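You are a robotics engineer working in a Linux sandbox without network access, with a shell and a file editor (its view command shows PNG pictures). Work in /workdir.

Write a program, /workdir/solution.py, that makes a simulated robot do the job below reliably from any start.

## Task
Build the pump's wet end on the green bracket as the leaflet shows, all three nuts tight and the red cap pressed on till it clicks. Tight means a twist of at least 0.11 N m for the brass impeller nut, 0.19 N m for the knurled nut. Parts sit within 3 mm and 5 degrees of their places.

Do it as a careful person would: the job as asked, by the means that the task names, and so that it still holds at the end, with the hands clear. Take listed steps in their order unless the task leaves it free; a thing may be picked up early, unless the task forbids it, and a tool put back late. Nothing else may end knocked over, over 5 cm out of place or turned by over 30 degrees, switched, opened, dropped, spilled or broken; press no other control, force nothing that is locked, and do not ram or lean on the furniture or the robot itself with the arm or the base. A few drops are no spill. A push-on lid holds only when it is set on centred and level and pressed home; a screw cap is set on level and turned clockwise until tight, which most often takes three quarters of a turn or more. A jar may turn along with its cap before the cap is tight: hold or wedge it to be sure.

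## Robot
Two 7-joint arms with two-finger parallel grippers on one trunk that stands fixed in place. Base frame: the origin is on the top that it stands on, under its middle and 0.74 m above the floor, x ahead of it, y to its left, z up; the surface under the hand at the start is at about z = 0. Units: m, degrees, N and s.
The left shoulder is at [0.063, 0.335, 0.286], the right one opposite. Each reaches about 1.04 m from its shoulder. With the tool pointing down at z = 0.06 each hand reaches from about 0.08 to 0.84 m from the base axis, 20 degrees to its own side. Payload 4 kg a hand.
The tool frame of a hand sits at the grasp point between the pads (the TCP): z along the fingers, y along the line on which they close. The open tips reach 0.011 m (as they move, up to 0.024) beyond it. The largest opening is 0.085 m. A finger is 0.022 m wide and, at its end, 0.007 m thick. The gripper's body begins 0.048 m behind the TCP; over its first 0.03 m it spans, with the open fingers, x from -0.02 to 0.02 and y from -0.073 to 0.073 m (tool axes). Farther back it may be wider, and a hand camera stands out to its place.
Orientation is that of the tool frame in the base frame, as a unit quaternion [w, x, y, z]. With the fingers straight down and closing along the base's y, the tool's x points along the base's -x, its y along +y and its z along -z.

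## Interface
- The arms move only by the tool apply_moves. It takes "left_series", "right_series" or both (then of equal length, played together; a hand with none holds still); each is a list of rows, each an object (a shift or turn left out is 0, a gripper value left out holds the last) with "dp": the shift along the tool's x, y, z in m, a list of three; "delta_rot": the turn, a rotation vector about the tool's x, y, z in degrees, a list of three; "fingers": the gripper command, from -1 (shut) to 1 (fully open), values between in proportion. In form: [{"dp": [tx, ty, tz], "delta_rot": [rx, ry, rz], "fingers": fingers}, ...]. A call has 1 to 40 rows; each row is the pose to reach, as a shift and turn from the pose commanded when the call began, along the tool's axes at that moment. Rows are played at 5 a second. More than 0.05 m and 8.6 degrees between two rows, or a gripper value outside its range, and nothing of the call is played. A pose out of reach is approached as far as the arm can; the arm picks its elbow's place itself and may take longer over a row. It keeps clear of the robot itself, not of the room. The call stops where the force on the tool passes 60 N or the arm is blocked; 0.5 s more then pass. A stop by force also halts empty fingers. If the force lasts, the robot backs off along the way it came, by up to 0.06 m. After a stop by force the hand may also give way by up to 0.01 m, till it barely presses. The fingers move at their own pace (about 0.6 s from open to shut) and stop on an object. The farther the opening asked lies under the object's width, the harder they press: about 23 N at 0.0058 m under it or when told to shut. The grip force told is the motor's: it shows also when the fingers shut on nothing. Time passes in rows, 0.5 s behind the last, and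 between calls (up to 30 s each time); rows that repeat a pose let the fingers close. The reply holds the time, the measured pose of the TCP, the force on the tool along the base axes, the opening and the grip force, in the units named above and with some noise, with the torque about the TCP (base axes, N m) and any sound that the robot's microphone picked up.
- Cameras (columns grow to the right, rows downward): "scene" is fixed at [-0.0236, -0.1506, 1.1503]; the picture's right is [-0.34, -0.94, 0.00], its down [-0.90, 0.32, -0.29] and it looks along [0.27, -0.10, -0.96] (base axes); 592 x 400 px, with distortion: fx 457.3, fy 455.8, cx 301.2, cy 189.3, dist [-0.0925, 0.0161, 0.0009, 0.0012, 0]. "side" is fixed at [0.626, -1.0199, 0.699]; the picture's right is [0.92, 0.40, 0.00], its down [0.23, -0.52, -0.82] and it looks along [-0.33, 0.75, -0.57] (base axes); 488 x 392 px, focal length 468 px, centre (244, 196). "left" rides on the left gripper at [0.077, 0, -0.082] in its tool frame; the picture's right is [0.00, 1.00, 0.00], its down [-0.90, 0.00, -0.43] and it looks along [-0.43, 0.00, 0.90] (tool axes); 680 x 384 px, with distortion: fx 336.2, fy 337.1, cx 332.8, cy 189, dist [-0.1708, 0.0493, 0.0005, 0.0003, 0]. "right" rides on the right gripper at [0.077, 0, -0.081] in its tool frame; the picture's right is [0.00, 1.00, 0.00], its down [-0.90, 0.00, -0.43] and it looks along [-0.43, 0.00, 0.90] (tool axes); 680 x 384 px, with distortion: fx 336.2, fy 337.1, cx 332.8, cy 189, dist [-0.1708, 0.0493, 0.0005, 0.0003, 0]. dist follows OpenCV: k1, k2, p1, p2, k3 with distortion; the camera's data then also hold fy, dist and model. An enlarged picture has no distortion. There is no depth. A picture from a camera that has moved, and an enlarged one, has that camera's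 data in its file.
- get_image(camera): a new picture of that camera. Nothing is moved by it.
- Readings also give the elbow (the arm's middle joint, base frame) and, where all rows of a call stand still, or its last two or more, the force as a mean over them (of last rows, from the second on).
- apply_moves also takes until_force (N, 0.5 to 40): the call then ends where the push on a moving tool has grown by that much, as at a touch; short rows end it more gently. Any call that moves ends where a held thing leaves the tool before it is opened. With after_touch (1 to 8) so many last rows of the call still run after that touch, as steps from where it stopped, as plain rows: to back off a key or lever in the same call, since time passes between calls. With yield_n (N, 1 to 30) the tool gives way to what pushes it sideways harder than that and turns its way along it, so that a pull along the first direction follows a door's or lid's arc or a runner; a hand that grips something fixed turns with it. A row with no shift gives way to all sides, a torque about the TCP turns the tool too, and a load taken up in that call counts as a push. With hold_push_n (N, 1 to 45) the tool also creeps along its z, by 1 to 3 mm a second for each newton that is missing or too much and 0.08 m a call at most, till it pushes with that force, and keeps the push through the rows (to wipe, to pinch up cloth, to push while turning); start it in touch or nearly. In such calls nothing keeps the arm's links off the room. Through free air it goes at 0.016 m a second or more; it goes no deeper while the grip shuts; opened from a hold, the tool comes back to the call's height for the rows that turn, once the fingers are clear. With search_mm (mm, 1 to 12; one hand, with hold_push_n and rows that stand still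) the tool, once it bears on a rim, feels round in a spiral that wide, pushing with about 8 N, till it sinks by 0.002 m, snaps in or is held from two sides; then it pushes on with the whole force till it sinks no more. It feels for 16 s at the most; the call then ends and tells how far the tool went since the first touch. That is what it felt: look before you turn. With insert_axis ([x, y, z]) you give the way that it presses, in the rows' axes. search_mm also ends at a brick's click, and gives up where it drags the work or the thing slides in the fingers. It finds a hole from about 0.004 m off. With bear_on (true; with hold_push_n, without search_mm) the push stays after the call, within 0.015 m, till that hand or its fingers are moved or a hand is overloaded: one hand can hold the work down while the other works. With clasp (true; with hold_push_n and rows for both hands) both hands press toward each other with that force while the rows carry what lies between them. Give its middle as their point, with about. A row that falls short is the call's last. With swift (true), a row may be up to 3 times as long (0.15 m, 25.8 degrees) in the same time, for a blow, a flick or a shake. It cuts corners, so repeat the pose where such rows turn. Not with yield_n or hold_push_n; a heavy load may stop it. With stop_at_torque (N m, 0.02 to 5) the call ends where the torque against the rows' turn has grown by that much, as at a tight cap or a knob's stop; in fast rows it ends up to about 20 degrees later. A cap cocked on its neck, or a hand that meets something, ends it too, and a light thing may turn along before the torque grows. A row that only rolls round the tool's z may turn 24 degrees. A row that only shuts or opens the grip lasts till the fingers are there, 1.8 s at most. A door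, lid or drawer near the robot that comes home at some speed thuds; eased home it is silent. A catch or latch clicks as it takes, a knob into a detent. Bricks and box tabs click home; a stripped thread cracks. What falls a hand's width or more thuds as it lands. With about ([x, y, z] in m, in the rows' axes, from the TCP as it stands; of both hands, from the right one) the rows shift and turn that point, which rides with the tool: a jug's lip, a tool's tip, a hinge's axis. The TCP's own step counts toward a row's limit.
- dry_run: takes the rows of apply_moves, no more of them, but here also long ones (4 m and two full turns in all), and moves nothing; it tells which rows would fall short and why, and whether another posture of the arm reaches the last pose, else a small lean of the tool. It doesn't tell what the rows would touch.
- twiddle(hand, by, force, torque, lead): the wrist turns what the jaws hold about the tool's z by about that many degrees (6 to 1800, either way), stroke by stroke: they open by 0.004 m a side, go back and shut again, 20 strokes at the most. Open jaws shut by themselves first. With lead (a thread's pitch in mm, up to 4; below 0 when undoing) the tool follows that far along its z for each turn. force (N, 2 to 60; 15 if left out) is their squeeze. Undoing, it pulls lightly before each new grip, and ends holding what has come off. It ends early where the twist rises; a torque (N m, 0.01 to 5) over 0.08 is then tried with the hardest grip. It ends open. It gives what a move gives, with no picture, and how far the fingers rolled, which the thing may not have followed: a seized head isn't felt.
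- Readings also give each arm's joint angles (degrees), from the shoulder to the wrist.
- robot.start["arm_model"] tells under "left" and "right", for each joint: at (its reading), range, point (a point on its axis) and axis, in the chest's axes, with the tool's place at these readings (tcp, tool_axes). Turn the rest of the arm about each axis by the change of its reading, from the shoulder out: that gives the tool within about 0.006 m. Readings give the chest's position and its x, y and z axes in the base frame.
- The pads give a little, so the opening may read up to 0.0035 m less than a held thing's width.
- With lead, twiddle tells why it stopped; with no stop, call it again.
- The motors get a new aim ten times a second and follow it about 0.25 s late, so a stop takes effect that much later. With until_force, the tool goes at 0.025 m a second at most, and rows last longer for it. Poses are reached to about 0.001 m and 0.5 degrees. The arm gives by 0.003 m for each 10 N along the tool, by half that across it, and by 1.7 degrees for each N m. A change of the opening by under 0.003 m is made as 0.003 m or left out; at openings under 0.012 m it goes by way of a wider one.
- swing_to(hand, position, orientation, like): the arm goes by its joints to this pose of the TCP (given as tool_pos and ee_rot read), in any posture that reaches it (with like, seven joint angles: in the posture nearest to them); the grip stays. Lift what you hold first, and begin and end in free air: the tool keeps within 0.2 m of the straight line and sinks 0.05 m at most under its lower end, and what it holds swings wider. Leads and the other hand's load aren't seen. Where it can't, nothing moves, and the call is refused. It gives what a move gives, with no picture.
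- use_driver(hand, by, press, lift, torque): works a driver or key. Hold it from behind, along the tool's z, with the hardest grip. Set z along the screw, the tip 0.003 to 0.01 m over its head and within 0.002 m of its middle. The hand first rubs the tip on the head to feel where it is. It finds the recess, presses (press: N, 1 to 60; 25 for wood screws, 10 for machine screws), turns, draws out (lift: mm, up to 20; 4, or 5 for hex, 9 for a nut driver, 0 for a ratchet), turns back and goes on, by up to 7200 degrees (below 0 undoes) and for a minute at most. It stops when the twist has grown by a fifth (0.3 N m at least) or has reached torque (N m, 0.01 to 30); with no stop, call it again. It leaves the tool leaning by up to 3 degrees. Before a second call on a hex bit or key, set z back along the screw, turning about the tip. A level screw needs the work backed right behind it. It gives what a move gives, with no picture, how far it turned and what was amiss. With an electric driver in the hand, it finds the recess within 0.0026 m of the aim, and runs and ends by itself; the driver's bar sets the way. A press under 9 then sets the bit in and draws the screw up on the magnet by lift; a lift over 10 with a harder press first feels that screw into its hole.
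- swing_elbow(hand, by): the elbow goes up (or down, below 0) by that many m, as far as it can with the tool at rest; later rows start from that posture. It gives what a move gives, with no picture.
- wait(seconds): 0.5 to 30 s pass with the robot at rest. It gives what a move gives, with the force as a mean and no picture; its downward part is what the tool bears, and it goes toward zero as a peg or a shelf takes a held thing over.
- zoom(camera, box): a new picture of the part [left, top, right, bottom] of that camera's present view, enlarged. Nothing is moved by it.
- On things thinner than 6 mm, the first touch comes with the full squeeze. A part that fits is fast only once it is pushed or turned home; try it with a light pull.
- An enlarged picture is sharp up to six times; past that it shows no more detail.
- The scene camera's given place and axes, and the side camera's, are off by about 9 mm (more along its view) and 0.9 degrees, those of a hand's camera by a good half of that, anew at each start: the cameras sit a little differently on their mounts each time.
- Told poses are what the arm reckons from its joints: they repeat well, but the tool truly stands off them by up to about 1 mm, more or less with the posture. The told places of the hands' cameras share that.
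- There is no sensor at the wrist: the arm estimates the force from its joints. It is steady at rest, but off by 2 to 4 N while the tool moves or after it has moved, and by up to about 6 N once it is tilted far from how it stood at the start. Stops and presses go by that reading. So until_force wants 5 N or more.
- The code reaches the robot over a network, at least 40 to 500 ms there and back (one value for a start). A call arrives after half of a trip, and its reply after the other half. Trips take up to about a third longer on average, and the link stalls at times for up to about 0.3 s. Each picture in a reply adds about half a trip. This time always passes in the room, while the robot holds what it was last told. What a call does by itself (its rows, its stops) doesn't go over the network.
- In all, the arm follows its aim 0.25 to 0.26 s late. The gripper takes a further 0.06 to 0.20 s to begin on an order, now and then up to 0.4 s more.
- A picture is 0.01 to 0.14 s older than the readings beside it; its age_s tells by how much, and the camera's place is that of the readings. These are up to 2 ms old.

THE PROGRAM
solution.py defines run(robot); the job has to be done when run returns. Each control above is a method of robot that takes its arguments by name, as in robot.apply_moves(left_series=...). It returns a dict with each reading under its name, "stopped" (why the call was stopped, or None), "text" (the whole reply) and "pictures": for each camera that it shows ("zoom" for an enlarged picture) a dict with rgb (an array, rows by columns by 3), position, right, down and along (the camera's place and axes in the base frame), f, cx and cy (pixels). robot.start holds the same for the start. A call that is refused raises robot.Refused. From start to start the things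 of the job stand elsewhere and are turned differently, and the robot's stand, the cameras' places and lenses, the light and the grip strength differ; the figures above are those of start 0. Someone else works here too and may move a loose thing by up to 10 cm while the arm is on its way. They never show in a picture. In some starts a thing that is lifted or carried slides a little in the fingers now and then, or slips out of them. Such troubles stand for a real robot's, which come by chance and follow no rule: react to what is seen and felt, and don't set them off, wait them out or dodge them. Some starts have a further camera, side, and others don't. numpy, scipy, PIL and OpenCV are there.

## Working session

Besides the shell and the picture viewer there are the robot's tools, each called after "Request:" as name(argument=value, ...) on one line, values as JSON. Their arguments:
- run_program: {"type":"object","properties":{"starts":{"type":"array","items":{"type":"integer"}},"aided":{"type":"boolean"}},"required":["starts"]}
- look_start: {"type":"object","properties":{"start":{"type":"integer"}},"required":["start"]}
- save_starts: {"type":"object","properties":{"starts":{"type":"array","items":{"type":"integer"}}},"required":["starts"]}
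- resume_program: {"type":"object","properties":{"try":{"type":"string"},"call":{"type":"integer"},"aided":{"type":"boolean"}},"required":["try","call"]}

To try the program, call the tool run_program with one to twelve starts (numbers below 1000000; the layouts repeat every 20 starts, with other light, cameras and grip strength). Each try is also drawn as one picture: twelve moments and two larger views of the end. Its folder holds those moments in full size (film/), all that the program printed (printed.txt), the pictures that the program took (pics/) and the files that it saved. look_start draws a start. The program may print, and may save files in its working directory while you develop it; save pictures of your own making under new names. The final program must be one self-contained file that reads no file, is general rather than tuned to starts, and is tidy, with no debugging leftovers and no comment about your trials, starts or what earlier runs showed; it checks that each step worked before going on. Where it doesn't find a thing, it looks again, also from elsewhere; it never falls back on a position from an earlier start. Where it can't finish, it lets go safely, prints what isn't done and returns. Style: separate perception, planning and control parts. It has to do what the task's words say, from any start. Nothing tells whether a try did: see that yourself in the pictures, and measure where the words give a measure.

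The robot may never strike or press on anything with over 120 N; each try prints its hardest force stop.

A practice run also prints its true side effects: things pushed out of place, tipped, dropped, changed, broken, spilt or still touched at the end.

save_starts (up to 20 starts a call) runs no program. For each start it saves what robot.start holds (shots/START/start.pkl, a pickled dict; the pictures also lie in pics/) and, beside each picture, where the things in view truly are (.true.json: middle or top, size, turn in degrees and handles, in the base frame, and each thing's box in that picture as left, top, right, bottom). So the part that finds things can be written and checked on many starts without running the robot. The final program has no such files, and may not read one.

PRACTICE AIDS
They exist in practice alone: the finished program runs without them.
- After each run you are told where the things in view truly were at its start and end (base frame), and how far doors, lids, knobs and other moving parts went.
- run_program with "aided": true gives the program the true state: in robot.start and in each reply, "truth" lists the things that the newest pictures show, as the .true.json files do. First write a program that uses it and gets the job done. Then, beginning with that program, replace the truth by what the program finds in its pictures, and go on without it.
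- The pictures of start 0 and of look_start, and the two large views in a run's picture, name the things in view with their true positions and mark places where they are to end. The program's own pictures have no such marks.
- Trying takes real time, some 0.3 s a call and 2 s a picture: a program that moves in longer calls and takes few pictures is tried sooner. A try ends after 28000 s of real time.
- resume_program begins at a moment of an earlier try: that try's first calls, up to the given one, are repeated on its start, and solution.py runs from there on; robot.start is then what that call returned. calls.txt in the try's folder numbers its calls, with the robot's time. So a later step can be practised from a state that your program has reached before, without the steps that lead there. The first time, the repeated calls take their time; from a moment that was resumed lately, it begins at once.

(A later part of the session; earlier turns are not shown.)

```bash
cd /workdir && cat src/e_planning.py src/f_hands.py
```

```text
# ======================================================================================
# Planning: reach, clearance, routes, grasps and lookouts
# ======================================================================================

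class Arm:
    """An arm's reach, reckoned with its elbow straight up."""

    def __init__(self, start, side):
        model = start["arm_model"][side]
        chest = Pose(start["chest position"], nearest_rotation(np.transpose(start["chest axes"])))
        joints = chest.out(model["point"])
        self.shoulder = np.r_[joints[0, :2], joints[1, 2]]
        self.upper, self.fore = length(joints[3] - joints[1]), length(joints[5] - joints[3])
        self.wrist_to_tcp = length(chest.out(model["tcp"]) - joints[5])
        self.sense, self.limits = np.sign(model["axis"][0][2]), np.array(model["range"])

    def posture(self, tool):
        """The seven joint angles for a pose of the tool, or None if it is too far away."""
        down = tool.R[:, 2]
        span = tool.p - down * self.wrist_to_tcp - self.shoulder
        a, b, d = self.upper, self.fore, length(span)
        if not abs(a - b) < d < a + b:
            return None
        azimuth = heading(span)
        elbow = 180 - np.degrees(np.arccos((a * a + b * b - d * d) / (2 * a * b)))
        shoulder = np.degrees(np.arccos(span[2] / d) - np.arccos((a * a + d * d - b * b) / (2 * a * d)))
        hinge = direction(azimuth + 90)
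        forearm = turn(hinge * (shoulder + elbow)) @ UP
        twist = np.degrees(np.arctan2(down @ hinge, down @ np.cross(hinge, forearm)))
        wrist_hinge = turn(forearm * twist) @ hinge
        roll = np.degrees(np.arctan2(wrist_hinge @ tool.R[:, 0], -wrist_hinge @ tool.R[:, 1]))
        bend = np.degrees(np.arccos(np.clip(forearm @ down, -1, 1)))
        return np.array([self.sense * azimuth, shoulder, 0, elbow, -self.sense * twist, bend, self.sense * roll])

    def slack(self, tool):
        """By how many degrees the tightest joint stays inside a comfortable range; below 0 the pose is out of reach."""
        angles = self.posture(tool)
        if angles is None:
            return -90.0
        low, high = self.limits[:, 0] + [5, 5, 0, 20, 85, 125, 15], self.limits[:, 1] - [5, 5, 0, 3, 85, 5, 15]
        return float(np.minimum(angles - low, high - angles).min())

    def polar(self, tool):
        """A pose as radius and azimuth from the shoulder, height, yaw from that azimuth (0 to 360), and lean."""
        span = tool.p - self.shoulder
        lean = np.degrees(np.arcsin(-tool.R[:, 2] @ direction(tool.yaw)))
        return np.array([length(span[:2]), heading(span), tool.p[2], (tool.yaw - heading(span)) % 360, lean])

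    def from_polar(self, radius, azimuth, height, yaw, lean):
        return Pose.tool(self.shoulder * [1, 1, 0] + direction(azimuth) * radius + UP * height, azimuth + yaw, lean)


@lru_cache(maxsize=None)
def hand_points(opening_mm):
    """Points that fill the fingers, the gripper's body, the camera and the wrist, in the tool frame."""
    boxes = finger_boxes(opening_mm * MM)
    return np.vstack([box_points(*box, 6 * MM) for box in boxes[:2]] + [box_points(*box, 14 * MM) for box in boxes[2:]]
                     + [box_points(*box, 25 * MM) for box in HAND_BOXES])


class Room:
    """What stands on the bench."""

    def __init__(self, arms):
        self.bracket, self.leaflet = None, None
        self.cartons = np.zeros((0, 2))
        self.loose = []
        self.built = []
        self.body = [(0, 0, 0.05, 0.11), (-0.01, 0, 0.025, 1.2)] + [(*arm.shoulder[:2], 0.075, 0.36) for arm in arms]

    def pillars(self, without=None):
        """The obstacles that count as upright cylinders, as rows of x, y, radius and top."""
        rows = list(self.body) + [(*cell, 0.03, CARTON_HEIGHT) for cell in self.cartons]
        standing = [Thing(BRACKET, self.bracket)] if self.bracket else []
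        for thing in standing + self.built + self.loose:
            if thing is not without:
                rows += [(*thing.pose.out([x, y, 0])[:2], r, thing.pose.p[2] + top) for x, y, r, top in thing.kind.pillars]
        return np.array(rows)

    def clearance(self, points, without=None):
        """The least distance from these points to anything on the bench."""
        x, y, radius, top = self.pillars(without).T
        middle = points.mean(0)
        near = np.hypot(x - middle[0], y - middle[1]) - radius < 0.35
        beside = np.hypot(points[:, :1] - x[near], points[:, 1:2] - y[near]) - radius[near]
        gaps = [np.maximum(beside, points[:, 2:] - top[near]).min(initial=0.15)]
        if self.bracket:
            gaps.append((np.abs(self.bracket.into(points)) - PLATE_SIZE * [0.5, 0.5, 1]).max(1).min())
        if self.leaflet:
            x, y, z = self.leaflet.into(points).T
            width, depth, height = LEAFLET_SIZE
            over_face = (z * depth - (y + depth / 2) * height) / np.hypot(depth, height)
            gaps.append(np.max([np.abs(x) - width / 2, -y - depth / 2, over_face], axis=0).min() - 5 * MM)
            gaps.append(np.maximum(depth / 2 - y, z - WALL_HEIGHT).min())
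        return float(min(gaps))


def straight(start, goal, step=0.04, angle=7.0):
    """Poses along the straight way from start to goal, no farther apart than a step and an angle."""
    rotation = rotvec_of(start.R.T @ goal.R)
    count = int(max(length(goal.p - start.p) / step, length(rotation) / angle)) + 1
    return [Pose(start.p + (goal.p - start.p) * i / count, start.R @ turn(rotation * i / count)) for i in range(1, count + 1)]


def sweep(arm, corners):
    """Poses through corners given in the arm's polar terms."""
    poses = []
    for a, b in zip(corners, corners[1:]):
        dr, azimuth, dz, yaw, lean = b - a
        way = length([dr, np.radians(azimuth) * max(a[0], b[0]), dz])
        count = int(max(way / 0.04, np.hypot(azimuth + yaw, lean) / 7, abs(azimuth) / 7, abs(yaw) / 9)) + 1
        poses += [arm.from_polar(*(a + (b - a) * i / count)) for i in range(1, count + 1)]
    return poses


def plan_route(arm, room, start, goal, body):
    """The lowest way from start to goal on which the body (points in the tool frame) keeps clear, or None."""
    gap = lambda pose: room.clearance(pose.out(body))
    least_gap = min(0.025, gap(start) - 2 * MM, gap(goal) - 2 * MM)
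    least_slack = min(0, arm.slack(start), arm.slack(goal)) - 1
    first, last = arm.polar(start), arm.polar(goal)
    ways = [[first, last]]
    for height in (0.12, 0.17, 0.22, 0.28, 0.36, 0.48):
        for inner, outer in ((0.3, 0.62), (0.42, 0.5), (0.27, 0.3), (0.55, 0.6)):
            over = [np.r_[np.clip(end[0], inner, outer), end[1], max(height, end[2]), end[3:]] for end in (first, last)]
            middle = (over[0] + over[1]) / 2
            ways.append([first, *over, last])
            ways.append([first, over[0], np.r_[middle[:3], over[0][3:]], np.r_[middle[:3], over[1][3:]], over[1], last])
    for corners in ways:
        poses = sweep(arm, corners)[:-1] + [goal]
        if all(arm.slack(pose) >= least_slack for pose in poses) and all(gap(pose) >= least_gap for pose in poses):
            return poses
    return None


def eye_pose(mount, point, yaw, lean, distance):
    """The tool's pose from which its camera sees a point at that distance, a little over the picture's middle."""
    camera = Pose.tool([0, 0, 0], yaw, lean) @ mount
    return Pose.tool(point - camera.out([0, -0.1 * distance, distance]), yaw, lean)


def plan_eye(arm, room, mount, point, yaw, lean, distance):
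    """A clear pose in reach that sees the point about as asked (yaw counts from the arm's azimuth), or None."""
    azimuth = heading(point - arm.shoulder)
    changes = sorted(product((0, -20, 20, -45, 45, -90, 90), (0, -10, 10, -20, 20, -35, 35), (0, -0.04, 0.05)),
                     key=lambda change: abs(change[0]) / 2 + abs(change[1]) + abs(change[2]) * 300)
    for by_yaw, by_lean, by_distance in changes:
        pose = eye_pose(mount, point, azimuth + yaw + by_yaw, lean + by_lean, distance + by_distance)
        if arm.slack(pose) > 3 and room.clearance(pose.out(hand_points(85))) > 0.03:
            return pose
    return None


def plan_lookout(hands, room, cells, worth, height):
    """The hand and the pose from which the most worth of the bench's cells is in sight, and which cells those are."""
    best, best_worth = (None, None, None), 0.0
    for hand, radius, azimuth, yaw, lean in product(hands, (0.28, 0.38, 0.48, 0.58), range(-120, 121, 15), (140, 180, 220), (0, 18)):
        pose = hand.arm.from_polar(radius, azimuth, height, yaw, lean)
        camera = pose @ hand.mount
        pixels = hand.lens.pixels(camera.into(cells))
        seen = hand.lens.holds(pixels, 25) & (pixels[:, 1] < 0.66 * hand.lens.size[1])
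        seen &= np.linalg.norm(cells[:, :2] - camera.p[:2], axis=1) < 0.85 * camera.p[2]
        total = worth[seen].sum() * (1 if hand is hands[0] else 0.6)
        if total > best_worth and hand.arm.slack(pose) > 3 and room.clearance(pose.out(hand_points(85))) > 0.05:
            best, best_worth = (hand, pose, seen), total
    return best


@dataclass(frozen=True, eq=False)
class Grasp:
    thing: Thing
    side: str
    yaw: float
    lean: float
    cost: float = 0.0

    @property
    def opening(self):
        return self.thing.kind.grip_width + 12 * MM

    @property
    def pose(self):
        """The part's axis runs through the pads, and their lowest corner ends at its grip level."""
        kind, low_side = self.thing.kind, -np.sign(self.lean)
        tool = Pose.tool([0, 0, 0], self.yaw, self.lean)
        on_axis = tool.out([-low_side * 4 * MM, 0, tip_reach(kind.grip_width)])
        corner = tool.out([-low_side * FINGER_WIDTH / 2, 0, tip_reach(kind.grip_width)])
        return Pose([*(self.thing.pose.p - on_axis)[:2], self.thing.pose.p[2] + kind.grip_level - corner[2]], tool.R)

    @property
    def hover(self):
        return self.pose.shifted(UP * HOVER)


HOVER = 0.055


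def plan_grasps(arms, room, thing, at_hand):
    """The ways to take a standing part, best first: upright, with room to spare and with the arm that is at hand."""
    kind, grasps = thing.kind, []
    yaws = np.arange(0, 360, 60) + thing.pose.yaw if kind is BRASS_NUT else np.arange(0, 360, 15)
    for (side, arm), lean, yaw in product(arms.items(), (0, 12, -12, 20, -20, 30, -30), yaws):
        grasp = Grasp(thing, side, yaw, lean)
        slack = min(arm.slack(grasp.pose), arm.slack(grasp.hover))
        if slack < 0:
            continue
        body = hand_points(round(grasp.opening / MM))
        gap = min(room.clearance(grasp.pose.shifted(UP * rise).out(body), thing) for rise in (0, HOVER))
        if gap > 0:
            cost = (60 * bool(lean) + abs(lean) + 12 * (side != at_hand) + 2 * max(0, 8 - slack)
                    + 500 * MM / (gap + 4 * MM) + 0.06 * abs(arm.polar(grasp.pose)[3] - 180))
            grasps.append(Grasp(thing, side, yaw, lean, cost))
    return sorted(grasps, key=lambda grasp: grasp.cost)


def plan_set_down(arm, room, held, tool):
    """The tool's pose that sets the held part down in a free place, from which it can be taken upright; or None."""
    best, best_cost = None, np.inf
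    body = np.vstack([hand_points(round(held.kind.grip_width / MM) + 12), held.pose.out(held.kind.hull)])
    upright = Pose.upright([0, 0, 0], (tool @ held.pose).yaw)
    for place in room.bracket.out(box_points((-0.36, -0.2, 0), (0.36, 0.12, 0), 0.03)[::2] * [1, 1, 0]):
        reach = length((place - arm.shoulder)[:2])
        free = room.clearance(ring_points(held.kind.radius, 0.003, 8) + place) if 0.3 < reach < 0.62 else 0
        for swivel in range(0, 360, 45) if free > 0.02 else ():
            pose = Pose(place * [1, 1, 0], turn(UP * swivel) @ upright.R) @ held.pose.inverse()
            cost = 1 / min(free, 0.06) + 10 * length(place - tool.p) + 0.01 * abs(wrap(swivel))
            if cost < best_cost and min(arm.slack(pose), arm.slack(pose.shifted(UP * HOVER))) > 5:
                if room.clearance(pose.out(body)) > 0.012:
                    best, best_cost = pose, cost
    return best


def tool_over(held, seat, yaw):
    """The tool's pose, at about that yaw, that holds a part upright on a seat and turned to fit it."""
    tool = Pose.tool([0, 0, 0], yaw)
    part = tool @ held.pose
    swivel = wrap(seat.yaw - part.yaw, held.kind.period) if held.kind in (IMPELLER, COVER) else 0.0
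    if part.tilt > 1.5 and held.kind not in (BRASS_NUT, KNURLED_NUT):
        return Pose.upright(seat.p, part.yaw + swivel) @ held.pose.inverse()
    tool = Pose.tool([0, 0, 0], yaw + swivel)
    return tool.shifted(seat.p - (tool @ held.pose).p)


def plan_fitting_yaw(arm, held, seat):
    """The tool's yaw for fitting a part: the fingers close across the line of the studs, the wrist near its middle."""
    def cost(yaw):
        pose = tool_over(held, seat.at_height(0.15), yaw)
        across = 0 if held.kind in (COVER, CAP) else abs(wrap(pose.yaw - seat.yaw + 30 * (held.kind is IMPELLER), 180))
        return max(across, 10) + 0.25 * abs(arm.polar(pose)[3] - 180) + 20 * max(0, 8 - arm.slack(pose))
    return min(range(0, 360, 10), key=cost)
# ======================================================================================
# Control: the hands
# ======================================================================================

class Trouble(Exception):
    """A step did not work out."""


class Link:
    """The line to the robot, with its latest readings."""

    def __init__(self, robot):
        self.robot, self.readings = robot, robot.start

    def call(self, name, **arguments):
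        try:
            reply = getattr(self.robot, name)(**arguments)
        except self.robot.Refused as refusal:
            raise Trouble(f"the robot refused {name}: {refusal}") from refusal
        if "left_tool_pos" in reply:
            self.readings = reply
        return reply


class Hand:
    """One arm with its gripper and its camera."""

    def __init__(self, link, side):
        self.link, self.side, self.arm = link, side, Arm(link.readings, side)
        picture = link.readings["pictures"][side]
        self.lens = Lens(picture)
        self.told_mount = self.pose.inverse() @ told_camera(picture)
        self.mount_error = Pose()
        self.bracket = None        # where this hand finds the bracket
        self.aim = self.pose       # the pose last commanded
        self.opening = WIDEST      # the opening last commanded
        self.held = None           # a Thing, its pose in the tool frame

    def reading(self, name):
        return self.link.readings[f"{self.side}_{name}"]

    @property
    def pose(self):
        w, x, y, z = self.reading("ee_rot")
        return Pose(self.reading("tool_pos"), Rotation.from_quat([x, y, z, w]).as_matrix())

    @property
    def width(self):
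        return self.reading("grip_width")

    @property
    def mount(self):
        return self.told_mount @ self.mount_error

    @property
    def body(self):
        """Points of the hand and of what it holds, in the tool frame."""
        if self.held:
            return np.vstack([hand_points(round(self.held.kind.grip_width / MM)), self.held.pose.out(self.held.kind.hull)])
        return hand_points(round(max(self.opening, self.width) / MM))

    @property
    def load(self):
        """The pose of what it holds."""
        return self.pose @ self.held.pose

    def rows(self, poses):
        steps = [self.aim.inverse() @ pose for pose in poses]
        fingers = float(np.clip(2 * self.opening / WIDEST - 1, -1, 1))
        return {f"{self.side}_series": [{"dp": step.p.tolist(), "delta_rot": rotvec_of(step.R).tolist(), "fingers": fingers}
                                        for step in steps]}

    def follow(self, poses, rest=0, **options):
        """Moves through the poses and rests for so many rows. Returns why it was stopped, or None."""
        poses, stopped = list(poses) + [poses[-1]] * rest, None
        while poses and not stopped:
            count = 1
            while count < min(40, len(poses)) and length(rotvec_of(self.aim.R.T @ poses[count].R)) < 165:
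                count += 1
            stopped = self.link.call("apply_moves", **self.rows(poses[:count]), **options)["stopped"]
            self.aim, poses = poses[count - 1], poses[count:]
            if any("out of reach" in name for name in self.link.readings):
                stopped = stopped or "the arm fell short"
        if stopped or "hold_push_n" in options:
            self.aim = self.pose
        if self.held and self.width < self.held.kind.grip_width / 2:
            name, self.held = self.held.kind.name, None
            raise Trouble(f"the {name} left the fingers")
        return stopped

    def move(self, goal, rest=0):
        """A straight move through free air."""
        stopped = self.follow(straight(self.aim, goal), rest)
        if stopped:
            raise Trouble(stopped)

    def feel(self, goal, force, step=0.01):
        """A slow straight move that ends at a touch. Returns whether there was one."""
        return self.follow(straight(self.aim, goal, step), rest=1, until_force=force) is not None

    def settle(self, goal, within=0.4 * MM):
        """Goes to a pose and takes out what the arm lags or overshoots."""
        self.move(goal, rest=2)
        for _ in range(3):
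            if length((self.pose.p - goal.p)[:2]) > within or length(rotvec_of(goal.R.T @ self.pose.R)) > 0.6:
                self.aim = self.pose
                self.move(goal, rest=2)

    def set_opening(self, opening):
        self.opening = opening
        self.follow([self.aim], rest=1)

    def let_go(self):
        kind, self.held = self.held.kind, None
        self.set_opening(min(WIDEST, kind.grip_width + 12 * MM))

    def swing(self, goal):
        """Goes by the joints to a pose high over everything, and into the posture with the elbow up."""
        x, y, z, w = Rotation.from_matrix(goal.R).as_quat()
        stopped = self.link.call("swing_to", hand=self.side, position=goal.p.tolist(), orientation=[w, x, y, z],
                                 like=self.arm.posture(goal).tolist())["stopped"]
        self.aim = self.pose
        if stopped:
            raise Trouble(stopped)

    def can_follow(self, poses):
        """Whether the robot finds these poses in reach and clear of itself."""
        poses = poses[::-1][::len(poses) // 40 + 1][::-1]
        return "fall short" not in self.link.call("dry_run", **self.rows(poses))["text"]

    def twiddle(self, by, step):
        """Turns the nut between the fingers. Returns whether the twist rose to the step's torque."""
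        stopped = self.link.call("twiddle", hand=self.side, by=float(by), force=15, torque=step.torque, lead=step.pitch)["stopped"]
        self.aim, self.opening, self.held = self.pose, self.width, None
        return "twist" in (stopped or "")

    def view_of(self, picture):
        """A picture of this hand's camera, with the fingers marked as hiding what lies behind them."""
        camera = told_camera(picture) @ self.mount_error
        view = View(picture, camera, camera @ self.mount.inverse())
        for low, high in finger_boxes(self.width):
            view.cover(view.tool.out(box_points(np.minimum(low, high) - MM, np.maximum(low, high) + MM)))
        return view

    def look(self, points=None):
        """A view of everything ahead, or an enlarged one of these points."""
        if points is None:
            return self.view_of(self.link.call("get_image", camera=self.side)["pictures"][self.side])
        pixels = self.lens.pixels((self.pose @ self.mount).into(points))
        return self.zoom(zoom_box(pixels, self.lens.size))

    def look_at(self, thing, margin=5 * MM):
        low, high = np.array([[-1, -1, 0], [1, 1, 0]]) * thing.kind.radius + [[0, 0, 0], [0, 0, thing.kind.height]]
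        return self.look(thing.pose.out(box_points(low - margin, high + margin)))

    def zoom(self, box):
        return self.view_of(self.link.call("zoom", camera=self.side, box=box)["pictures"]["zoom"])
```

```bash
cd /workdir && cat src/g_crew.py src/h_job.py
```

```text
# ======================================================================================
# Control: getting about, and looking round the bench
# ======================================================================================

OVERHEAD = 0.5  # a height of the TCP at which a hand passes over everything


class Crew:
    """The two hands. One of them works while the other waits out of the way."""

    def __init__(self, robot):
        self.link = Link(robot)
        self.hands = {side: Hand(self.link, side) for side in SIDES}
        self.arms = {side: hand.arm for side, hand in self.hands.items()}
        self.room = Room(self.arms.values())
        self.active = None

    def overhead(self, hand, pose):
        """A pose high over the bench, on the side of a given one and away from the robot's trunk."""
        _, azimuth, _, yaw, _ = hand.arm.polar(pose)
        inward = hand.arm.sense
        return hand.arm.from_polar(0.36, inward * min(inward * azimuth, 55), OVERHEAD, np.clip(yaw, 30, 330), 0)

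    def go(self, hand, goal, rest=0):
        route = plan_route(hand.arm, self.room, hand.aim, goal, hand.body)
        stopped = hand.follow(route, rest) if route else "there is no clear way"
        if stopped:
            raise Trouble(stopped)

    def rise(self, hand):
        if self.room.leaflet:
            self.go(hand, self.overhead(hand, hand.aim))
        else:
            hand.move(Pose(self.overhead(hand, hand.aim).p, hand.aim.R))

    def park(self, hand):
        self.rise(hand)
        hand.swing(hand.arm.from_polar(0.36, -hand.arm.sense * 100, OVERHEAD, 180, 0))
        self.active = None

    def engage(self, hand, goal):
        """Makes this the working hand, its elbow well up, ready to go to a pose."""
        if self.active is hand and (hand.held or abs(hand.reading("joint angles")[2]) < 55):
            return
        if self.active is hand:
            self.rise(hand)
        elif self.active:
            self.park(self.active)
        self.active = hand
        hand.swing(self.overhead(hand, goal))

    def travel(self, hand, goal, rest=0):
        self.engage(hand, goal)
        self.go(hand, goal, rest)

    def turn_eye(self, hand, point, yaw, lean, distance):
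        pose = plan_eye(hand.arm, self.room, hand.mount, point, yaw, lean, distance)
        if pose is None:
            raise Trouble("there is no place to look from")
        self.travel(hand, pose, rest=4)


class Scout:
    """Finds out where things are, and enters them in the room."""

    def __init__(self, crew):
        self.crew, self.room, self.hands = crew, crew.room, list(crew.hands.values())
        self.fixed_views = []

    def map_bench(self):
        """Takes the arms out of the way and finds the bracket, the leaflet and the cartons."""
        pictures = self.crew.link.readings["pictures"]
        views = [hand.view_of(pictures[hand.side]) for hand in self.hands]
        views += [View(picture, told_camera(picture)) for name, picture in pictures.items() if name not in SIDES]
        for hand in self.hands:
            self.crew.park(hand)
        for name in [name for name in pictures if name not in SIDES]:
            picture = self.crew.link.call("get_image", camera=name)["pictures"][name]
            self.fixed_views.append(View(picture, told_camera(picture)))
        size = Lens(pictures["scene"]).size
        tiles = [self.crew.link.call("zoom", camera="scene", box=box)["pictures"]["zoom"] for box in tile_boxes(size)]
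        bracket = find_bracket([View(tile, told_camera(tile)) for tile in tiles]) or find_bracket(views[:2]) or self.seek_bracket()
        views = self.fixed_views + views[:2]
        leaflet, _ = fit_leaflet(views, bracket.nudged([0, 300, 0, 0, 0, 0]), 0.15, np.arange(-12, 13, 3))
        self.room.leaflet, _ = fit_leaflet(views, leaflet, 0.02, np.arange(-3, 4))
        self.room.bracket, self.room.cartons = bracket, carton_cells(self.fixed_views[:1], self.room.leaflet)

    def seek_bracket(self):
        for hand, azimuth in product(self.hands, (40, 0, -40)):
            pose = hand.arm.from_polar(0.45, hand.arm.sense * azimuth, OVERHEAD, 180, 15)
            self.crew.engage(hand, pose)
            hand.swing(pose)
            hand.move(hand.aim, rest=3)
            bracket = find_bracket([hand.zoom(box) for box in tile_boxes(hand.lens.size)])
            if bracket:
                return bracket
        raise Trouble("the bracket is nowhere to be seen")

    def bracket_shape(self, bracket):
        return BRACKET.shape.among([(thing.kind.shape, bracket.inverse() @ thing.pose) for thing in self.room.built])

    def calibrate(self, hand):
        """Looks at the bracket from several sides, to learn how the hand's camera sits and where the bracket is."""
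        if hand.bracket:
            return
        near, sightings, span = self.room.bracket, [], 0.04
        hand.opening = WIDEST
        for yaw, lean in ((180, 15), (115, -10), (245, -10), (180, -25), (140, 10), (220, 10), (90, 0), (270, 0)):
            self.crew.turn_eye(hand, near.out([0, 0, 0.06]), yaw, lean, 0.29)
            view = hand.look(near.out(box_points((-0.07 - span, -0.05 - span, 0), (0.07 + span, 0.05 + span, SHAFT_TOP))))
            seen = fit_bracket_closely(view, self.bracket_shape(near), near, span)
            if seen.score > 0.4:
                sightings.append((view.camera, view.camera.inverse() @ seen.pose))
                near, span = Pose.upright(seen.pose.p * [1, 1, 0], seen.pose.yaw), 0.015
            if len(sightings) >= 4:
                mount_error, bracket, miss = solve_mount(sightings, near)
                if miss < 0.6 * MM:
                    hand.mount_error, hand.bracket, self.room.bracket = mount_error, bracket, bracket
                    return
                sightings.pop(0)
        raise Trouble(f"the {hand.side} camera's views of the bracket do not agree")

    def mask(self, view):
        """Marks what hides the bench in a view."""
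        width, depth, height = LEAFLET_SIZE * [0.51, 0.53, 1.02]
        corners = [(x, *rest) for x in (-width, width) for rest in ((-depth, 0), (depth, 0), (depth, height))]
        view.cover(self.room.leaflet.out(np.vstack([np.linspace(a, b, 12) for a, b in product(corners, corners)])))
        view.cover(self.room.bracket.out(box_points(-PLATE_SIZE * [0.5, 0.5, 0], PLATE_SIZE * [0.5, 0.5, 1])))
        for thing in self.room.built:
            view.cover(thing.pose.out(thing.kind.hull))
        return view

    def missing(self, kind):
        """How many parts of a kind are neither built in nor known to stand on the bench."""
        known = self.room.built + self.room.loose + [hand.held for hand in self.hands if hand.held]
        return sum(step.kind is kind for step in STEPS) - sum(thing.kind is kind for thing in known)

    def identify(self, hand, guesses):
        """Takes an enlarged look at a place; returns the part that stands there, or None."""
        largest = max(guesses, key=lambda guess: guess.kind.radius)
        view = self.mask(hand.look_at(largest, 8 * MM))
        return recognise(view, guesses)

    def scan(self, hand, views):
        """Enters the parts that these views of the hand's camera show."""
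        guesses = [guess for view in views for top in [TopView(self.mask(view))] for kind in PARTS for guess in top.candidates(kind)]
        guesses.sort(key=lambda guess: -guess.score)
        while guesses:
            place = guesses[0].pose.p
            here = [guess for guess in guesses if length(guess.pose.p - place) < 12 * MM]
            guesses = [guess for guess in guesses if guess not in here]
            if all(length(thing.pose.p - place) > min(thing.kind.radius, 30 * MM) for thing in self.room.loose):
                thing = self.identify(hand, here)
                if thing:
                    self.enter(thing)

    def enter(self, thing):
        """Adds a part to the room. If that makes one too many, the one seen longest ago has been moved."""
        self.room.loose.append(thing)
        if self.missing(thing.kind) < 0:
            self.room.loose.remove(next(other for other in self.room.loose if other.kind is thing.kind))

    def survey(self, kinds, around):
        """Looks over the bench, outward from a place, until no part of these kinds is missing."""
        cells = self.room.bracket.out(shift_grid(0.8, 0.04)) * [1, 1, 0]
        reach = np.min([np.linalg.norm(cells[:, :2] - hand.arm.shoulder[:2], axis=1) for hand in self.hands], axis=0)
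        x, y, _ = self.room.leaflet.into(cells).T
        free = (y < 0) & ((np.abs(x) > LEAFLET_SIZE[0] / 2) | (y < -LEAFLET_SIZE[1] / 2))
        cells = cells[free & (y > -0.66) & (reach < 0.85) & (reach > 0.07) & (np.abs(x) < 0.72)]
        for height in (0.42, 0.3):
            worth = np.exp(-np.linalg.norm(cells - around, axis=1) / 0.2)
            for _ in range(9):
                if not any(self.missing(kind) > 0 for kind in kinds):
                    return
                hands = sorted(self.hands, key=lambda hand: hand is not self.crew.active)
                hand, pose, seen = plan_lookout(hands, self.room, cells, worth, height)
                if hand is None:
                    break
                self.calibrate(hand)
                hand.opening = WIDEST
                self.crew.travel(hand, pose, rest=4)
                self.scan(hand, [hand.zoom(box) for box in tile_boxes(hand.lens.size)])
                worth[seen] *= 0.02
# ======================================================================================
# Control: the job
# ======================================================================================

ATTEMPTS = 8


class Job:
    """Fetches the parts one by one and fits them."""

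    def __init__(self, robot):
        self.crew = Crew(robot)
        self.scout, self.room = Scout(self.crew), self.crew.room

    def prepare(self):
        self.scout.map_bench()
        self.scout.survey(PARTS, self.room.bracket.p)

    def do(self, step):
        for _ in range(ATTEMPTS):
            try:
                hand = self.fetch(step.kind)
                self.fit(hand, step)
                self.room.built.append(self.inspect(hand, step))
                return
            except Trouble as trouble:
                print(f"Trying the {step.kind.name} again: {trouble}.")
                self.recover()
        raise Trouble(f"the {step.kind.name} could not be fitted")

    def recover(self):
        hand = self.crew.active
        hand.move(hand.aim.at_height(max(hand.aim.p[2] + 0.02, 0.2)))
        if hand.held:
            self.set_down(hand)

    # ---- fetching ----

    def fetch(self, kind):
        """Returns a hand that holds a part of this kind upright."""
        if not any(thing.kind is kind for thing in self.room.loose):
            self.scout.survey([kind], (self.crew.active.pose if self.crew.active else self.room.bracket).p * [1, 1, 0])
        grasp = self.pick_up([thing for thing in self.room.loose if thing.kind is kind])
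        hand = self.crew.hands[grasp.side]
        if grasp.lean:
            self.pick_up([self.set_down(hand)], upright=True)
        return self.crew.active

    def choose_grasp(self, things, upright):
        """Brings a hand over one of the things, for the best grasp that the robot can make."""
        at_hand = self.crew.active.side if self.crew.active else None
        grasps = [grasp for thing in things for grasp in plan_grasps(self.crew.arms, self.room, thing, at_hand)]
        for grasp in sorted(grasps, key=lambda grasp: grasp.cost)[:40]:
            hand = self.crew.hands[grasp.side]
            self.scout.calibrate(hand)
            self.crew.engage(hand, grasp.hover)
            hand.opening = grasp.opening
            route = plan_route(hand.arm, self.room, hand.aim, grasp.hover, hand_points(85))
            if not (upright and grasp.lean) and route and hand.can_follow(route + [grasp.pose]):
                stopped = hand.follow(route, rest=4)
                if stopped:
                    raise Trouble(stopped)
                return hand, grasp
        raise Trouble("none is to be seen within reach")

    def pick_up(self, things, upright=False):
        hand, grasp = self.choose_grasp(things, upright)
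        thing, kind = grasp.thing, grasp.thing.kind
        seen = recognise(hand.look_at(thing, 8 * MM), [thing], span=6 * MM)
        self.room.loose.remove(thing)
        if seen:
            self.scout.enter(seen)
        self.scout.scan(hand, [hand.look()])
        if not seen or seen.kind is not kind:
            raise Trouble("it is no longer where it was")
        yaw = grasp.yaw + (wrap(seen.pose.yaw - grasp.yaw, 60) if kind is BRASS_NUT else 0)
        grasp = Grasp(seen, grasp.side, yaw, grasp.lean)
        if self.room.clearance(grasp.pose.out(hand.body), seen) < -MM:
            raise Trouble("something stands in the way")
        hand.settle(grasp.pose.shifted(UP * (kind.height - kind.grip_level + 0.008)), within=0.7 * MM)
        if hand.feel(grasp.pose, 8):
            raise Trouble("the fingers met something")
        hand.set_opening(0)
        self.room.loose.remove(seen)
        if abs(hand.width - kind.grip_width) > 4 * MM:
            hand.set_opening(grasp.opening)
            raise Trouble("the fingers missed it")
        hand.held = Thing(kind, hand.pose.inverse() @ seen.pose)
        hand.held.pose.p[1] = 0
        hand.move(grasp.hover)
        return grasp

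    def check_load(self, hand):
        """Looks how the part lies in the fingers."""
        seen = fit_held(hand.look_at(Thing(hand.held.kind, hand.load)), hand.held)
        if seen.score < 0.3:
            raise Trouble("it does not lie in the fingers as it should")
        hand.held = seen

    def set_down(self, hand):
        """Stands the held part in a free place."""
        goal = plan_set_down(hand.arm, self.room, hand.held, hand.pose)
        if goal is None:
            raise Trouble("there is no free place to set it down")
        self.crew.travel(hand, goal.shifted(UP * 0.02))
        hand.feel(goal.shifted(-UP * 3 * MM), 6, step=0.005)
        thing = Thing(hand.held.kind, Pose.upright(hand.load.p * [1, 1, 0], hand.load.yaw))
        hand.let_go()
        self.room.loose.append(thing)
        hand.move(hand.aim.shifted(UP * HOVER))
        return thing

    # ---- fitting ----

    def line_up(self, hand, step):
        """Holds the part just over its shaft or stud. Returns its seat, as measured from there, and the tool's yaw."""
        seat = hand.bracket @ step.seat
        top = max(SHAFT_TOP, *(thing.pose.p[2] + thing.kind.height for thing in self.room.built), 0)
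        yaw = plan_fitting_yaw(hand.arm, hand.held, seat)
        self.crew.travel(hand, tool_over(hand.held, seat.at_height(top + 0.012), yaw), rest=4)
        if step.kind is KNURLED_NUT:
            top = STUD_TOP
            hand.move(tool_over(hand.held, seat.at_height(top + 0.012), yaw), rest=3)
        self.check_load(hand)
        view = hand.look(hand.bracket.out(box_points((-0.07, -0.05, 0), (0.07, 0.05, SHAFT_TOP))))
        view.cover(hand.load.out(step.kind.hull))
        seat = refit_bracket(view, self.scout.bracket_shape(hand.bracket), hand.bracket) @ step.seat
        hand.settle(tool_over(hand.held, seat.at_height(top + 0.004), yaw))
        return seat, yaw

    def fit(self, hand, step):
        seat, yaw = self.line_up(hand, step)
        if step.pitch:
            self.screw_on(hand, step, seat, yaw)
        elif step.kind is CAP:
            self.press_on(hand, seat, yaw)
        else:
            self.slide_on(hand, seat, yaw)
        hand.move(hand.aim.at_height(max(0.175, hand.aim.p[2] + 0.03)), rest=4)

    def slide_on(self, hand, seat, yaw):
        """Lowers the part as far as the shaft lets the hand go, and lets it go there."""
        goal = tool_over(hand.held, seat.shifted(-UP * 1.5 * MM), yaw)
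        goal = goal.at_height(max(goal.p[2], SHAFT_TOP - PALM_BEHIND_TCP + 1.5 * MM))
        for _ in range(4):
            if not hand.feel(goal, 10) or hand.pose.p[2] < goal.p[2] + 3.5 * MM:
                hand.let_go()
                return
            hand.follow([hand.aim], rest=2, hold_push_n=9, search_mm=2)
            goal = hand.pose.at_height(goal.p[2])
        raise Trouble("it does not go down")

    def screw_on(self, hand, step, seat, yaw):
        hand.feel(tool_over(hand.held, seat, yaw), 6, step=0.004)
        gap, tight = hand.load.p[2] - seat.p[2], False
        for _ in range(5):
            tight = hand.twiddle(np.clip(360 * gap / (step.pitch * MM) + 90, 180, 1440), step)
            hand.move(hand.aim, rest=2)
            nut = fit_seated(hand.look_at(Thing(step.kind, seat), 0.012), step.kind, seat, self.room.built)
            gap = nut.pose.p[2] - seat.p[2]
            if tight:
                return
            hand.settle(Grasp(Thing(step.kind, seat.at_height(nut.pose.p[2])), hand.side, hand.pose.yaw, 0).pose)
        raise Trouble("it does not get tight")

    def press_on(self, hand, seat, yaw):
        hand.feel(tool_over(hand.held, seat.shifted(-UP * 0.005), yaw), 10, step=0.004)
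        hand.let_go()
        hand.move(Pose.tool(seat.p + UP * (CAP.height + 0.02 + tip_reach(0)), hand.pose.yaw))
        hand.set_opening(0.012)
        hand.feel(hand.aim.shifted(-UP * 0.04), 38, step=0.002)
        hand.move(hand.aim.shifted(UP * 0.015))
        hand.set_opening(WIDEST)

    def inspect(self, hand, step):
        seat = hand.bracket @ step.seat
        seen = fit_seated(hand.look_at(Thing(step.kind, seat), 0.012), step.kind, seat, self.room.built)
        return Thing(step.kind, seat)

    def stand_clear(self):
        hand = self.crew.active
        if hand:
            self.recover()
            self.crew.rise(hand)


def run(robot):
    job, left = Job(robot), list(STEPS)
    try:
        job.prepare()
        while left:
            job.do(left[0])
            left.pop(0)
    except Trouble as trouble:
        print(f"Stopping: {trouble}.")
    job.stand_clear()
    print("Not done: " + ", ".join(step.kind.name for step in left) + "." if left else "The wet end is built.")
```

```bash
cd /workdir && cat dev/dbg.py dev/foot.py dev/gather.py dev/ov.py dev/truth.py dev/build.sh; ls runs shots tmp | head -120
```

```text
# ---- dev only ----
import pickle, time, traceback
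np.set_printoptions(legacy='1.25', suppress=True, precision=2, linewidth=200)
LOG = []
def overlay(view, shape, pose, im=None, col=(0, 0, 255)):
    if im is None:
        im = view.rgb[:, :, ::-1].copy()
        cs, _ = cv2.findContours(1 - view.clear, cv2.RETR_LIST, cv2.CHAIN_APPROX_SIMPLE); cv2.drawContours(im, cs, -1, (255, 128, 0), 1)
    if shape is not None:
        _, px, n = view.edges(shape, pose)
        for p in px: cv2.circle(im, (int(p[0] * 16), int(p[1] * 16)), 14, col, -1, cv2.LINE_AA, 4)
    return im
def short(h):
    r = h.link.readings; s = h.side
    return f"t={r['time']} p={h.pose.p*1e3} yaw={h.pose.yaw:.1f} F={r[s+'_force']} Tz={r[s+'_ft_torque'][2]} w={h.width} gf={r[s+'_grip_force']} q={np.round(r[s+'_joint angles']).astype(int).tolist()}"
def extra(reply):
    return {k: v for k, v in reply.items() if not k.startswith(('left_', 'right_', 'chest')) and k not in ('text', 'pictures', 'truth', 'time', 'arm_model') and v is not None}
def pack(tag, view, **more):
    l = view.lens
    LOG.append(dict(tag=tag, rgb=view.rgb, focal=l.focal, centre=l.centre, bend=l.bend, camera=(view.camera.p, view.camera.R),
                    tool=(view.tool.p, view.tool.R) if view.tool else None, clear=np.packbits(view.clear), **more))
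def save():
    pickle.dump(LOG, open('log.pkl', 'wb'))
import sys, os
VERBOSE = True
_call = Link.call
def call(self, name, **a):
    t = time.time()
    r = _call(self, name, **a); self.count = getattr(self, 'count', 0) + 1
    if name in ('zoom', 'get_image'): return r
    if name == 'dry_run':
        if 'short' in r['text']: print(f'  #{self.count} dry', r['text'][:200])
        return r
    s = a.get('hand') or [k for k in a if k.endswith('_series')][0][:-7]
    o = {k: (round(v, 2) if isinstance(v, float) else v) for k, v in a.items() if not k.endswith('_series') and k not in ('hand', 'position', 'orientation', 'like')}
    w, x, y, z = r[s+'_ee_rot']; P = Pose(r[s+'_tool_pos'], Rotation.from_quat([x, y, z, w]).as_matrix())
    e = {k: (v[:110] if isinstance(v, str) else v) for k, v in extra(r).items()}
    e.update({k: v for k, v in r.items() if 'out of reach' in k})
    e = {k: v for k, v in e.items() if 'joints allow' not in k}
    print(f"  #{self.count} t={r['time']} {name[:5]} {s[0]} n={len(a.get(s+'_series', []))} {o or ''} p={(P.p*1e3).round(1).tolist()} yaw={wrap(P.yaw):.1f} F={r[s+'_force']} w={r[s+'_grip_width']*1e3:.1f} q={np.round(r[s+'_joint angles']).astype(int).tolist()} {e or ''}")
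    return r
Link.call = call
def show(t): return 'None' if t is None else f"{t.kind.name} {(t.pose.p*1e3).round(1).tolist()} yaw={wrap(t.pose.yaw):.1f} tilt={min(t.pose.tilt,180-t.pose.tilt):.1f} s={t.score:.2f}"
def P2(p): return (p.p, p.R)
def wrapf(name, after):
    f = globals()[name]
    def g(*a, **k):
        r = f(*a, **k); after(r, *a, **k); return r
    globals()[name] = g
def a_rec(r, view, guesses, *a, **k):
    print('  recognise', [(g.kind.name, round(g.score, 2)) for g in guesses], (guesses[0].pose.p[:2]*1e3).round().tolist(), '->', show(r))
    pack('rec', view, guesses=[(g.kind.name, P2(g.pose), g.score) for g in guesses], **(dict(kind=r.kind.name, pose=P2(r.pose), score=r.score) if r else {}))
wrapf('recognise', a_rec)
def a_held(r, view, thing):
    print('  held', show(r), 'was', (thing.pose.p*1e3).round(1).tolist(), round(wrap(thing.pose.yaw), 1)); pack('held', view, kind=r.kind.name, pose=P2(view.tool @ r.pose), score=r.score, before=P2(thing.pose))
wrapf('fit_held', a_held)
def a_seat(r, view, kind, seat, others):
    print('  seated', show(r), 'off', ((r.pose.p-seat.p)*1e3).round(1).tolist()); pack('seated', view, kind=r.kind.name, pose=P2(r.pose), score=r.score, seat=P2(seat), others=[(o.kind.name, P2(o.pose)) for o in others])
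wrapf('fit_seated', a_seat)
def a_cal(r, view, shape, near, span):
    print('  cal', show(r)); pack('cal', view, kind='bracket', pose=P2(r.pose), score=r.score, near=P2(near))
wrapf('fit_bracket_closely', a_cal)
def a_refit(r, view, shape, known):
    print('  refit', ((r.p-known.p)*1e3).round(2).tolist(), round(wrap(r.yaw-known.yaw), 2), round(match_score([view], shape, r), 2)); pack('refit', view, kind='bracket', pose=P2(r), known=P2(known))
wrapf('refit_bracket', a_refit)
wrapf('solve_mount', lambda r, *a: print('  mount', r[0].p*1e3, rotvec_of(r[0].R), 'bracket', r[1].p*1e3, round(wrap(r[1].yaw), 2), 'miss', round(r[2]*1e3, 2)))
def a_fb(r, views):
    print('  find_bracket', None if r is None else (r.p*1e3, round(wrap(r.yaw), 1)))
    for v in views: pack('fb', v)
wrapf('find_bracket', a_fb)
def a_leaf(r, views, near, span, turns):
    print('  leaflet', r[0].p*1e3, round(wrap(r[0].yaw), 1), round(r[1], 2))
    if span > .1:
        for v in views: pack('leaf', v, near=P2(near))
wrapf('fit_leaflet', a_leaf)
wrapf('carton_cells', lambda r, *a: print('  cartons', len(r)))
_scan = Scout.scan
def scan(self, hand, views):
    for v in views: pack('scan', v, leaflet=P2(self.room.leaflet), bracket=P2(self.room.bracket))
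    t = time.time(); _scan(self, hand, views)
    print('  scan', len(views), round(time.time()-t, 1), 's; missing', {k.name: self.missing(k) for k in PARTS if self.missing(k)})
Scout.scan = scan
_do = Job.do
def do(self, step):
    print(f'=== step {STEPS.index(step)} {step.kind.name} call {self.crew.link.count} real {time.time()-T0:.0f}')
    snapshot(self, STEPS.index(step))
    _do(self, step)
Job.do = do
def snapshot(job, i):
    r = job.room; th = lambda L: [(t.kind.name, P2(t.pose)) for t in L]
    pickle.dump(dict(i=i, count=job.crew.link.count, bracket=P2(r.bracket), leaflet=P2(r.leaflet), cartons=r.cartons, loose=th(r.loose), built=th(r.built), active=job.crew.active and job.crew.active.side,
        hands={s: dict(lens=h.lens.__dict__, told_mount=P2(h.told_mount), mount_error=P2(h.mount_error), bracket=h.bracket and P2(h.bracket), aim=P2(h.aim), opening=h.opening) for s, h in job.crew.hands.items()}), open(f'state{i}.pkl', 'wb'))
_run = run
T0 = time.time()
def run(robot):
    global T0; T0 = time.time()
    try: _run(robot)
    except Exception: traceback.print_exc(file=sys.stdout)
    print('real', round(time.time()-T0)); save()
NAMES = {'brass impeller nut': BRASS_NUT, 'ceramic seal ring': CERAMIC, 'diffuser ring': DIFFUSER, 'impeller': IMPELLER, 'inlet cover': COVER, 'knurled nut': KNURLED_NUT, 'red dust cap': CAP, 'spring seal': SPRING, 'steel seal chamber': CHAMBER}
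def gscan(self, hand, views):
    for v in views: pack('scan', v, leaflet=P2(self.room.leaflet), bracket=P2(self.room.bracket))
    if not hasattr(self, 'T'):
        seen = {(t['name'], tuple(t['centre'][:2])) for t in self.truth0}
        self.T = max(TRUTHS, key=lambda T: sum((n, tuple(c)) in seen for n, c, y in T)); print('layout', TRUTHS.index(self.T))
    for n, c, yaw in self.T:
        if n in NAMES:
            t = Thing(NAMES[n], Pose([*c, 0]))
            if any(self.mask(v).shows(v.pixels(t.pose.out(t.kind.hull))).all() for v in views):
                pack('true', hand.look_at(t, 8*MM), kind=t.kind.name, pose=P2(t.pose), yaw=yaw)
                if all(length(o.pose.p - t.pose.p) > .005 for o in self.room.loose): self.room.loose.append(t)
    print('  scan missing', {k.name: self.missing(k) for k in PARTS if self.missing(k)})
Scout.scan = gscan
def _run(robot):
    job = Job(robot); job.scout.truth0 = robot.start['truth']
    job.prepare()
    h = job.crew.active
    L = job.room.leaflet
    job.crew.turn_eye(h, job.room.bracket.out([0, .12, .05]), (job.room.bracket.yaw + 90 - heading(job.room.bracket.p - h.arm.shoulder)) % 360, 0, .5)
    pack('wide', h.look(), leaflet=P2(L), bracket=P2(job.room.bracket))
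import glob,pickle,sys
src=''.join(open(f).read() for f in sorted(glob.glob('/workdir/src/[a-z]_*.py')))
exec(compile(src,'solution','exec'))
np.set_printoptions(legacy='1.25',suppress=True,precision=2,linewidth=170)
def overlay(view,shape,pose,im=None,col=(0,0,255),mask=True):
    if im is None:
        im=view.rgb[:,:,::-1].copy()
        if mask:
            cs,_=cv2.findContours(1-view.clear,cv2.RETR_LIST,cv2.CHAIN_APPROX_SIMPLE); cv2.drawContours(im,cs,-1,(255,128,0),1)
    if shape is not None:
        _,px,n=view.edges(shape,pose)
        for p in px: cv2.circle(im,(int(p[0]*16),int(p[1]*16)),14,col,-1,cv2.LINE_AA,4)
    return im
def sheet(I,name='tmp/a.png',cols=3,size=(680,384),crop=None):
    I=[cv2.resize(i,size,interpolation=cv2.INTER_AREA) if i.shape[1::-1]!=size else i for i in I]
    if crop: I=[i[:,crop[0]:crop[1]] for i in I]
    while len(I)%cols: I.append(np.zeros_like(I[0]))
    cv2.imwrite('/workdir/'+name,np.vstack([np.hstack(I[i:i+cols]) for i in range(0,len(I),cols)]))
def unpack(e):
    v=View({'rgb':e['rgb'],'f':e['focal'][0],'fy':e['focal'][1],'cx':e['centre'][0]+.5,'cy':e['centre'][1]+.5,'dist':e['bend']},Pose(*e['camera']),Pose(*e['tool']) if e['tool'] else None)
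    v.clear=np.unpackbits(e['clear'])[:v.clear.size].reshape(v.clear.shape).copy(); return v
def load(run):
    return pickle.load(open(glob.glob(f'/workdir/runs/{run:03d}_*/log.pkl')[0],'rb'))
KINDS={k.name:k for k in [*PARTS,BRACKET]}
def label(im,t):
    im=im.copy(); cv2.putText(im,t,(125,16),0,.5,(0,0,0),3); cv2.putText(im,t,(125,16),0,.5,(0,255,255),1); return im
import json,glob,numpy as np
def truth(s):
    T={}
    for f in glob.glob(f'/workdir/shots/{s}/pics/*.true.json'):
        for t in json.load(open(f))['things']:
            T[(t['name'],tuple(t['centre']))]=t
    return [t for k,t in sorted(T.items())]
#!/bin/bash
# usage: build.sh [dev footer files...]
cd /workdir; cat src/[a-z]_*.py "$@" > solution.py; python -m py_compile solution.py && wc -l solution.py
runs:
002_start14
003_start14
004_start14
005_start14
006_start14
007_start3
008_start3
009_start3
010_start3
011_start20
011_start21
011_start22
011_start24
011_start25
011_start26
011_start27
011_start28
011_start29
011_start30

shots:
0
1
10
11
12
13
14
15
16
17
18
19
2
3
4
5
6
7
8
9

tmp:
a.png
b.png
c14.npy
c14b.npy
c14c.npy
m0.png
m12.png
m18.png
m6.png
truth3.py
truthall.py
```

```bash
cd /workdir && ls runs/011_start29 runs/011_start29/film; cat runs/011_start29/printed.txt | head -30; cat runs/011_start20/printed.txt | head; python - <<'E'
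import cv2,numpy as np,glob,os
I=[]
for s in range(20):
    f=f'shots/{s}/pics/000_side.png'
    if os.path.exists(f):
        im=cv2.imread(f); im=cv2.resize(im,(488,392)); cv2.putText(im,str(s),(5,25),0,1,(0,0,255),2); I.append(im)
print(len(I))
while len(I)%4: I.append(np.zeros_like(I[0]))
cv2.imwrite('tmp/a.png',np.vstack([np.hstack(I[i:i+4]) for i in range(0,len(I),4)]))
E
ls shots/0/pics
```

```text
runs/011_start29:
calls.txt
film
film.png
log.pkl
pics
printed.txt
solution.py

runs/011_start29/film:
00_0s.png
01_0s.png
02_13s.png
03_13s.png
04_13s.png
05_13s.png
06_19s.png
07_19s.png
08_19s.png
09_19s.png
10_19s.png
11_19s.png
  #1 t=1.6 apply l n=5  p=[415.6, 276.2, 500.5] yaw=0.0 F=[-1.5, -0.1, 2.4] w=85.2 q=[136, -27, 83, 63, 30, 117, 142] 
  #2 t=12.6 swing l n=0  p=[-2.7, 684.8, 500.0] yaw=-80.0 F=[-1.3, -0.9, 1.4] w=85.2 q=[-95, 9, 7, 61, -1, 110, 1] 
  #3 t=14.0 apply r n=4  p=[322.9, -83.8, 500.1] yaw=-0.1 F=[1.4, 0.7, 0.1] w=85.2 q=[43, 9, 0, 61, 0, 110, 137] 
  #4 t=19.0 swing r n=0  p=[369.4, -362.2, 498.7] yaw=-141.1 F=[0.8, 2.1, 0.2] w=85.2 q=[-27, 3, -5, 71, -18, 110, 54] {'stopped': 'stopped (right hand): the force on the tool passed its limit at 62 N (the readings are from after the stop); t', 'stops so far': '1, the hardest at 62 N', 'stopped (right hand)': 'the force on the tool passed its limit at 62 N (the readings are from after the stop); the commanded pose is n'}
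Traceback (most recent call last):
  File "solution.py", line 1663, in run
    try: _run(robot)
         ~~~~^^^^^^^
  File "solution.py", line 1683, in _run
    job.prepare()
    ~~~~~~~~~~~^^
  File "solution.py", line 1384, in prepare
    self.scout.map_bench()
    ~~~~~~~~~~~~~~~~~~~~^^
  File "solution.py", line 1261, in map_bench
    self.crew.park(hand)
    ~~~~~~~~~~~~~~^^^^^^
  File "solution.py", line 1223, in park
    hand.swing(hand.arm.from_polar(0.36, -hand.arm.sense * 100, OVERHEAD, 180, 0))
    ~~~~~~~~~~^^^^^^^^^^^^^^^^^^^^^^^^^^^^^^^^^^^^^^^^^^^^^^^^^^^^^^^^^^^^^^^^^^^^
  File "solution.py", line 1152, in swing
    raise Trouble(stopped)
<run_path>.Trouble: stopped (right hand): the force on the tool passed its limit at 62 N (the readings are from after the stop); the commanded pose is now the measured one
real 4
  #1 t=1.7 apply l n=5  p=[350.1, 117.7, 500.5] yaw=-0.0 F=[0.6, -0.2, 0.8] w=85.1 q=[33, 9, -4, 61, 1, 110, 143] 
  #2 t=5.7 swing l n=0  p=[383.9, 368.8, 521.2] yaw=101.9 F=[-2.0, -3.1, 1.5] w=85.1 q=[-10, 2, 7, 66, -10, 109, 91] {'stopped': 'stopped (left hand): the arm was blocked (hand on something outside); the commanded pose is now the measured o', 'stops so far': 1, 'stopped (left hand)': 'the arm was blocked (hand on something outside); the commanded pose is now the measured one'}
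Traceback (most recent call last):
  File "solution.py", line 1663, in run
    try: _run(robot)
         ~~~~^^^^^^^
  File "solution.py", line 1683, in _run
    job.prepare()
    ~~~~~~~~~~~^^
  File "solution.py", line 1384, in prepare
20
000_left.json
000_left.png
000_left.true.json
000_right.json
000_right.png
000_right.true.json
000_scene.json
000_scene.png
000_scene.true.json
000_side.json
000_side.png
000_side.true.json
```

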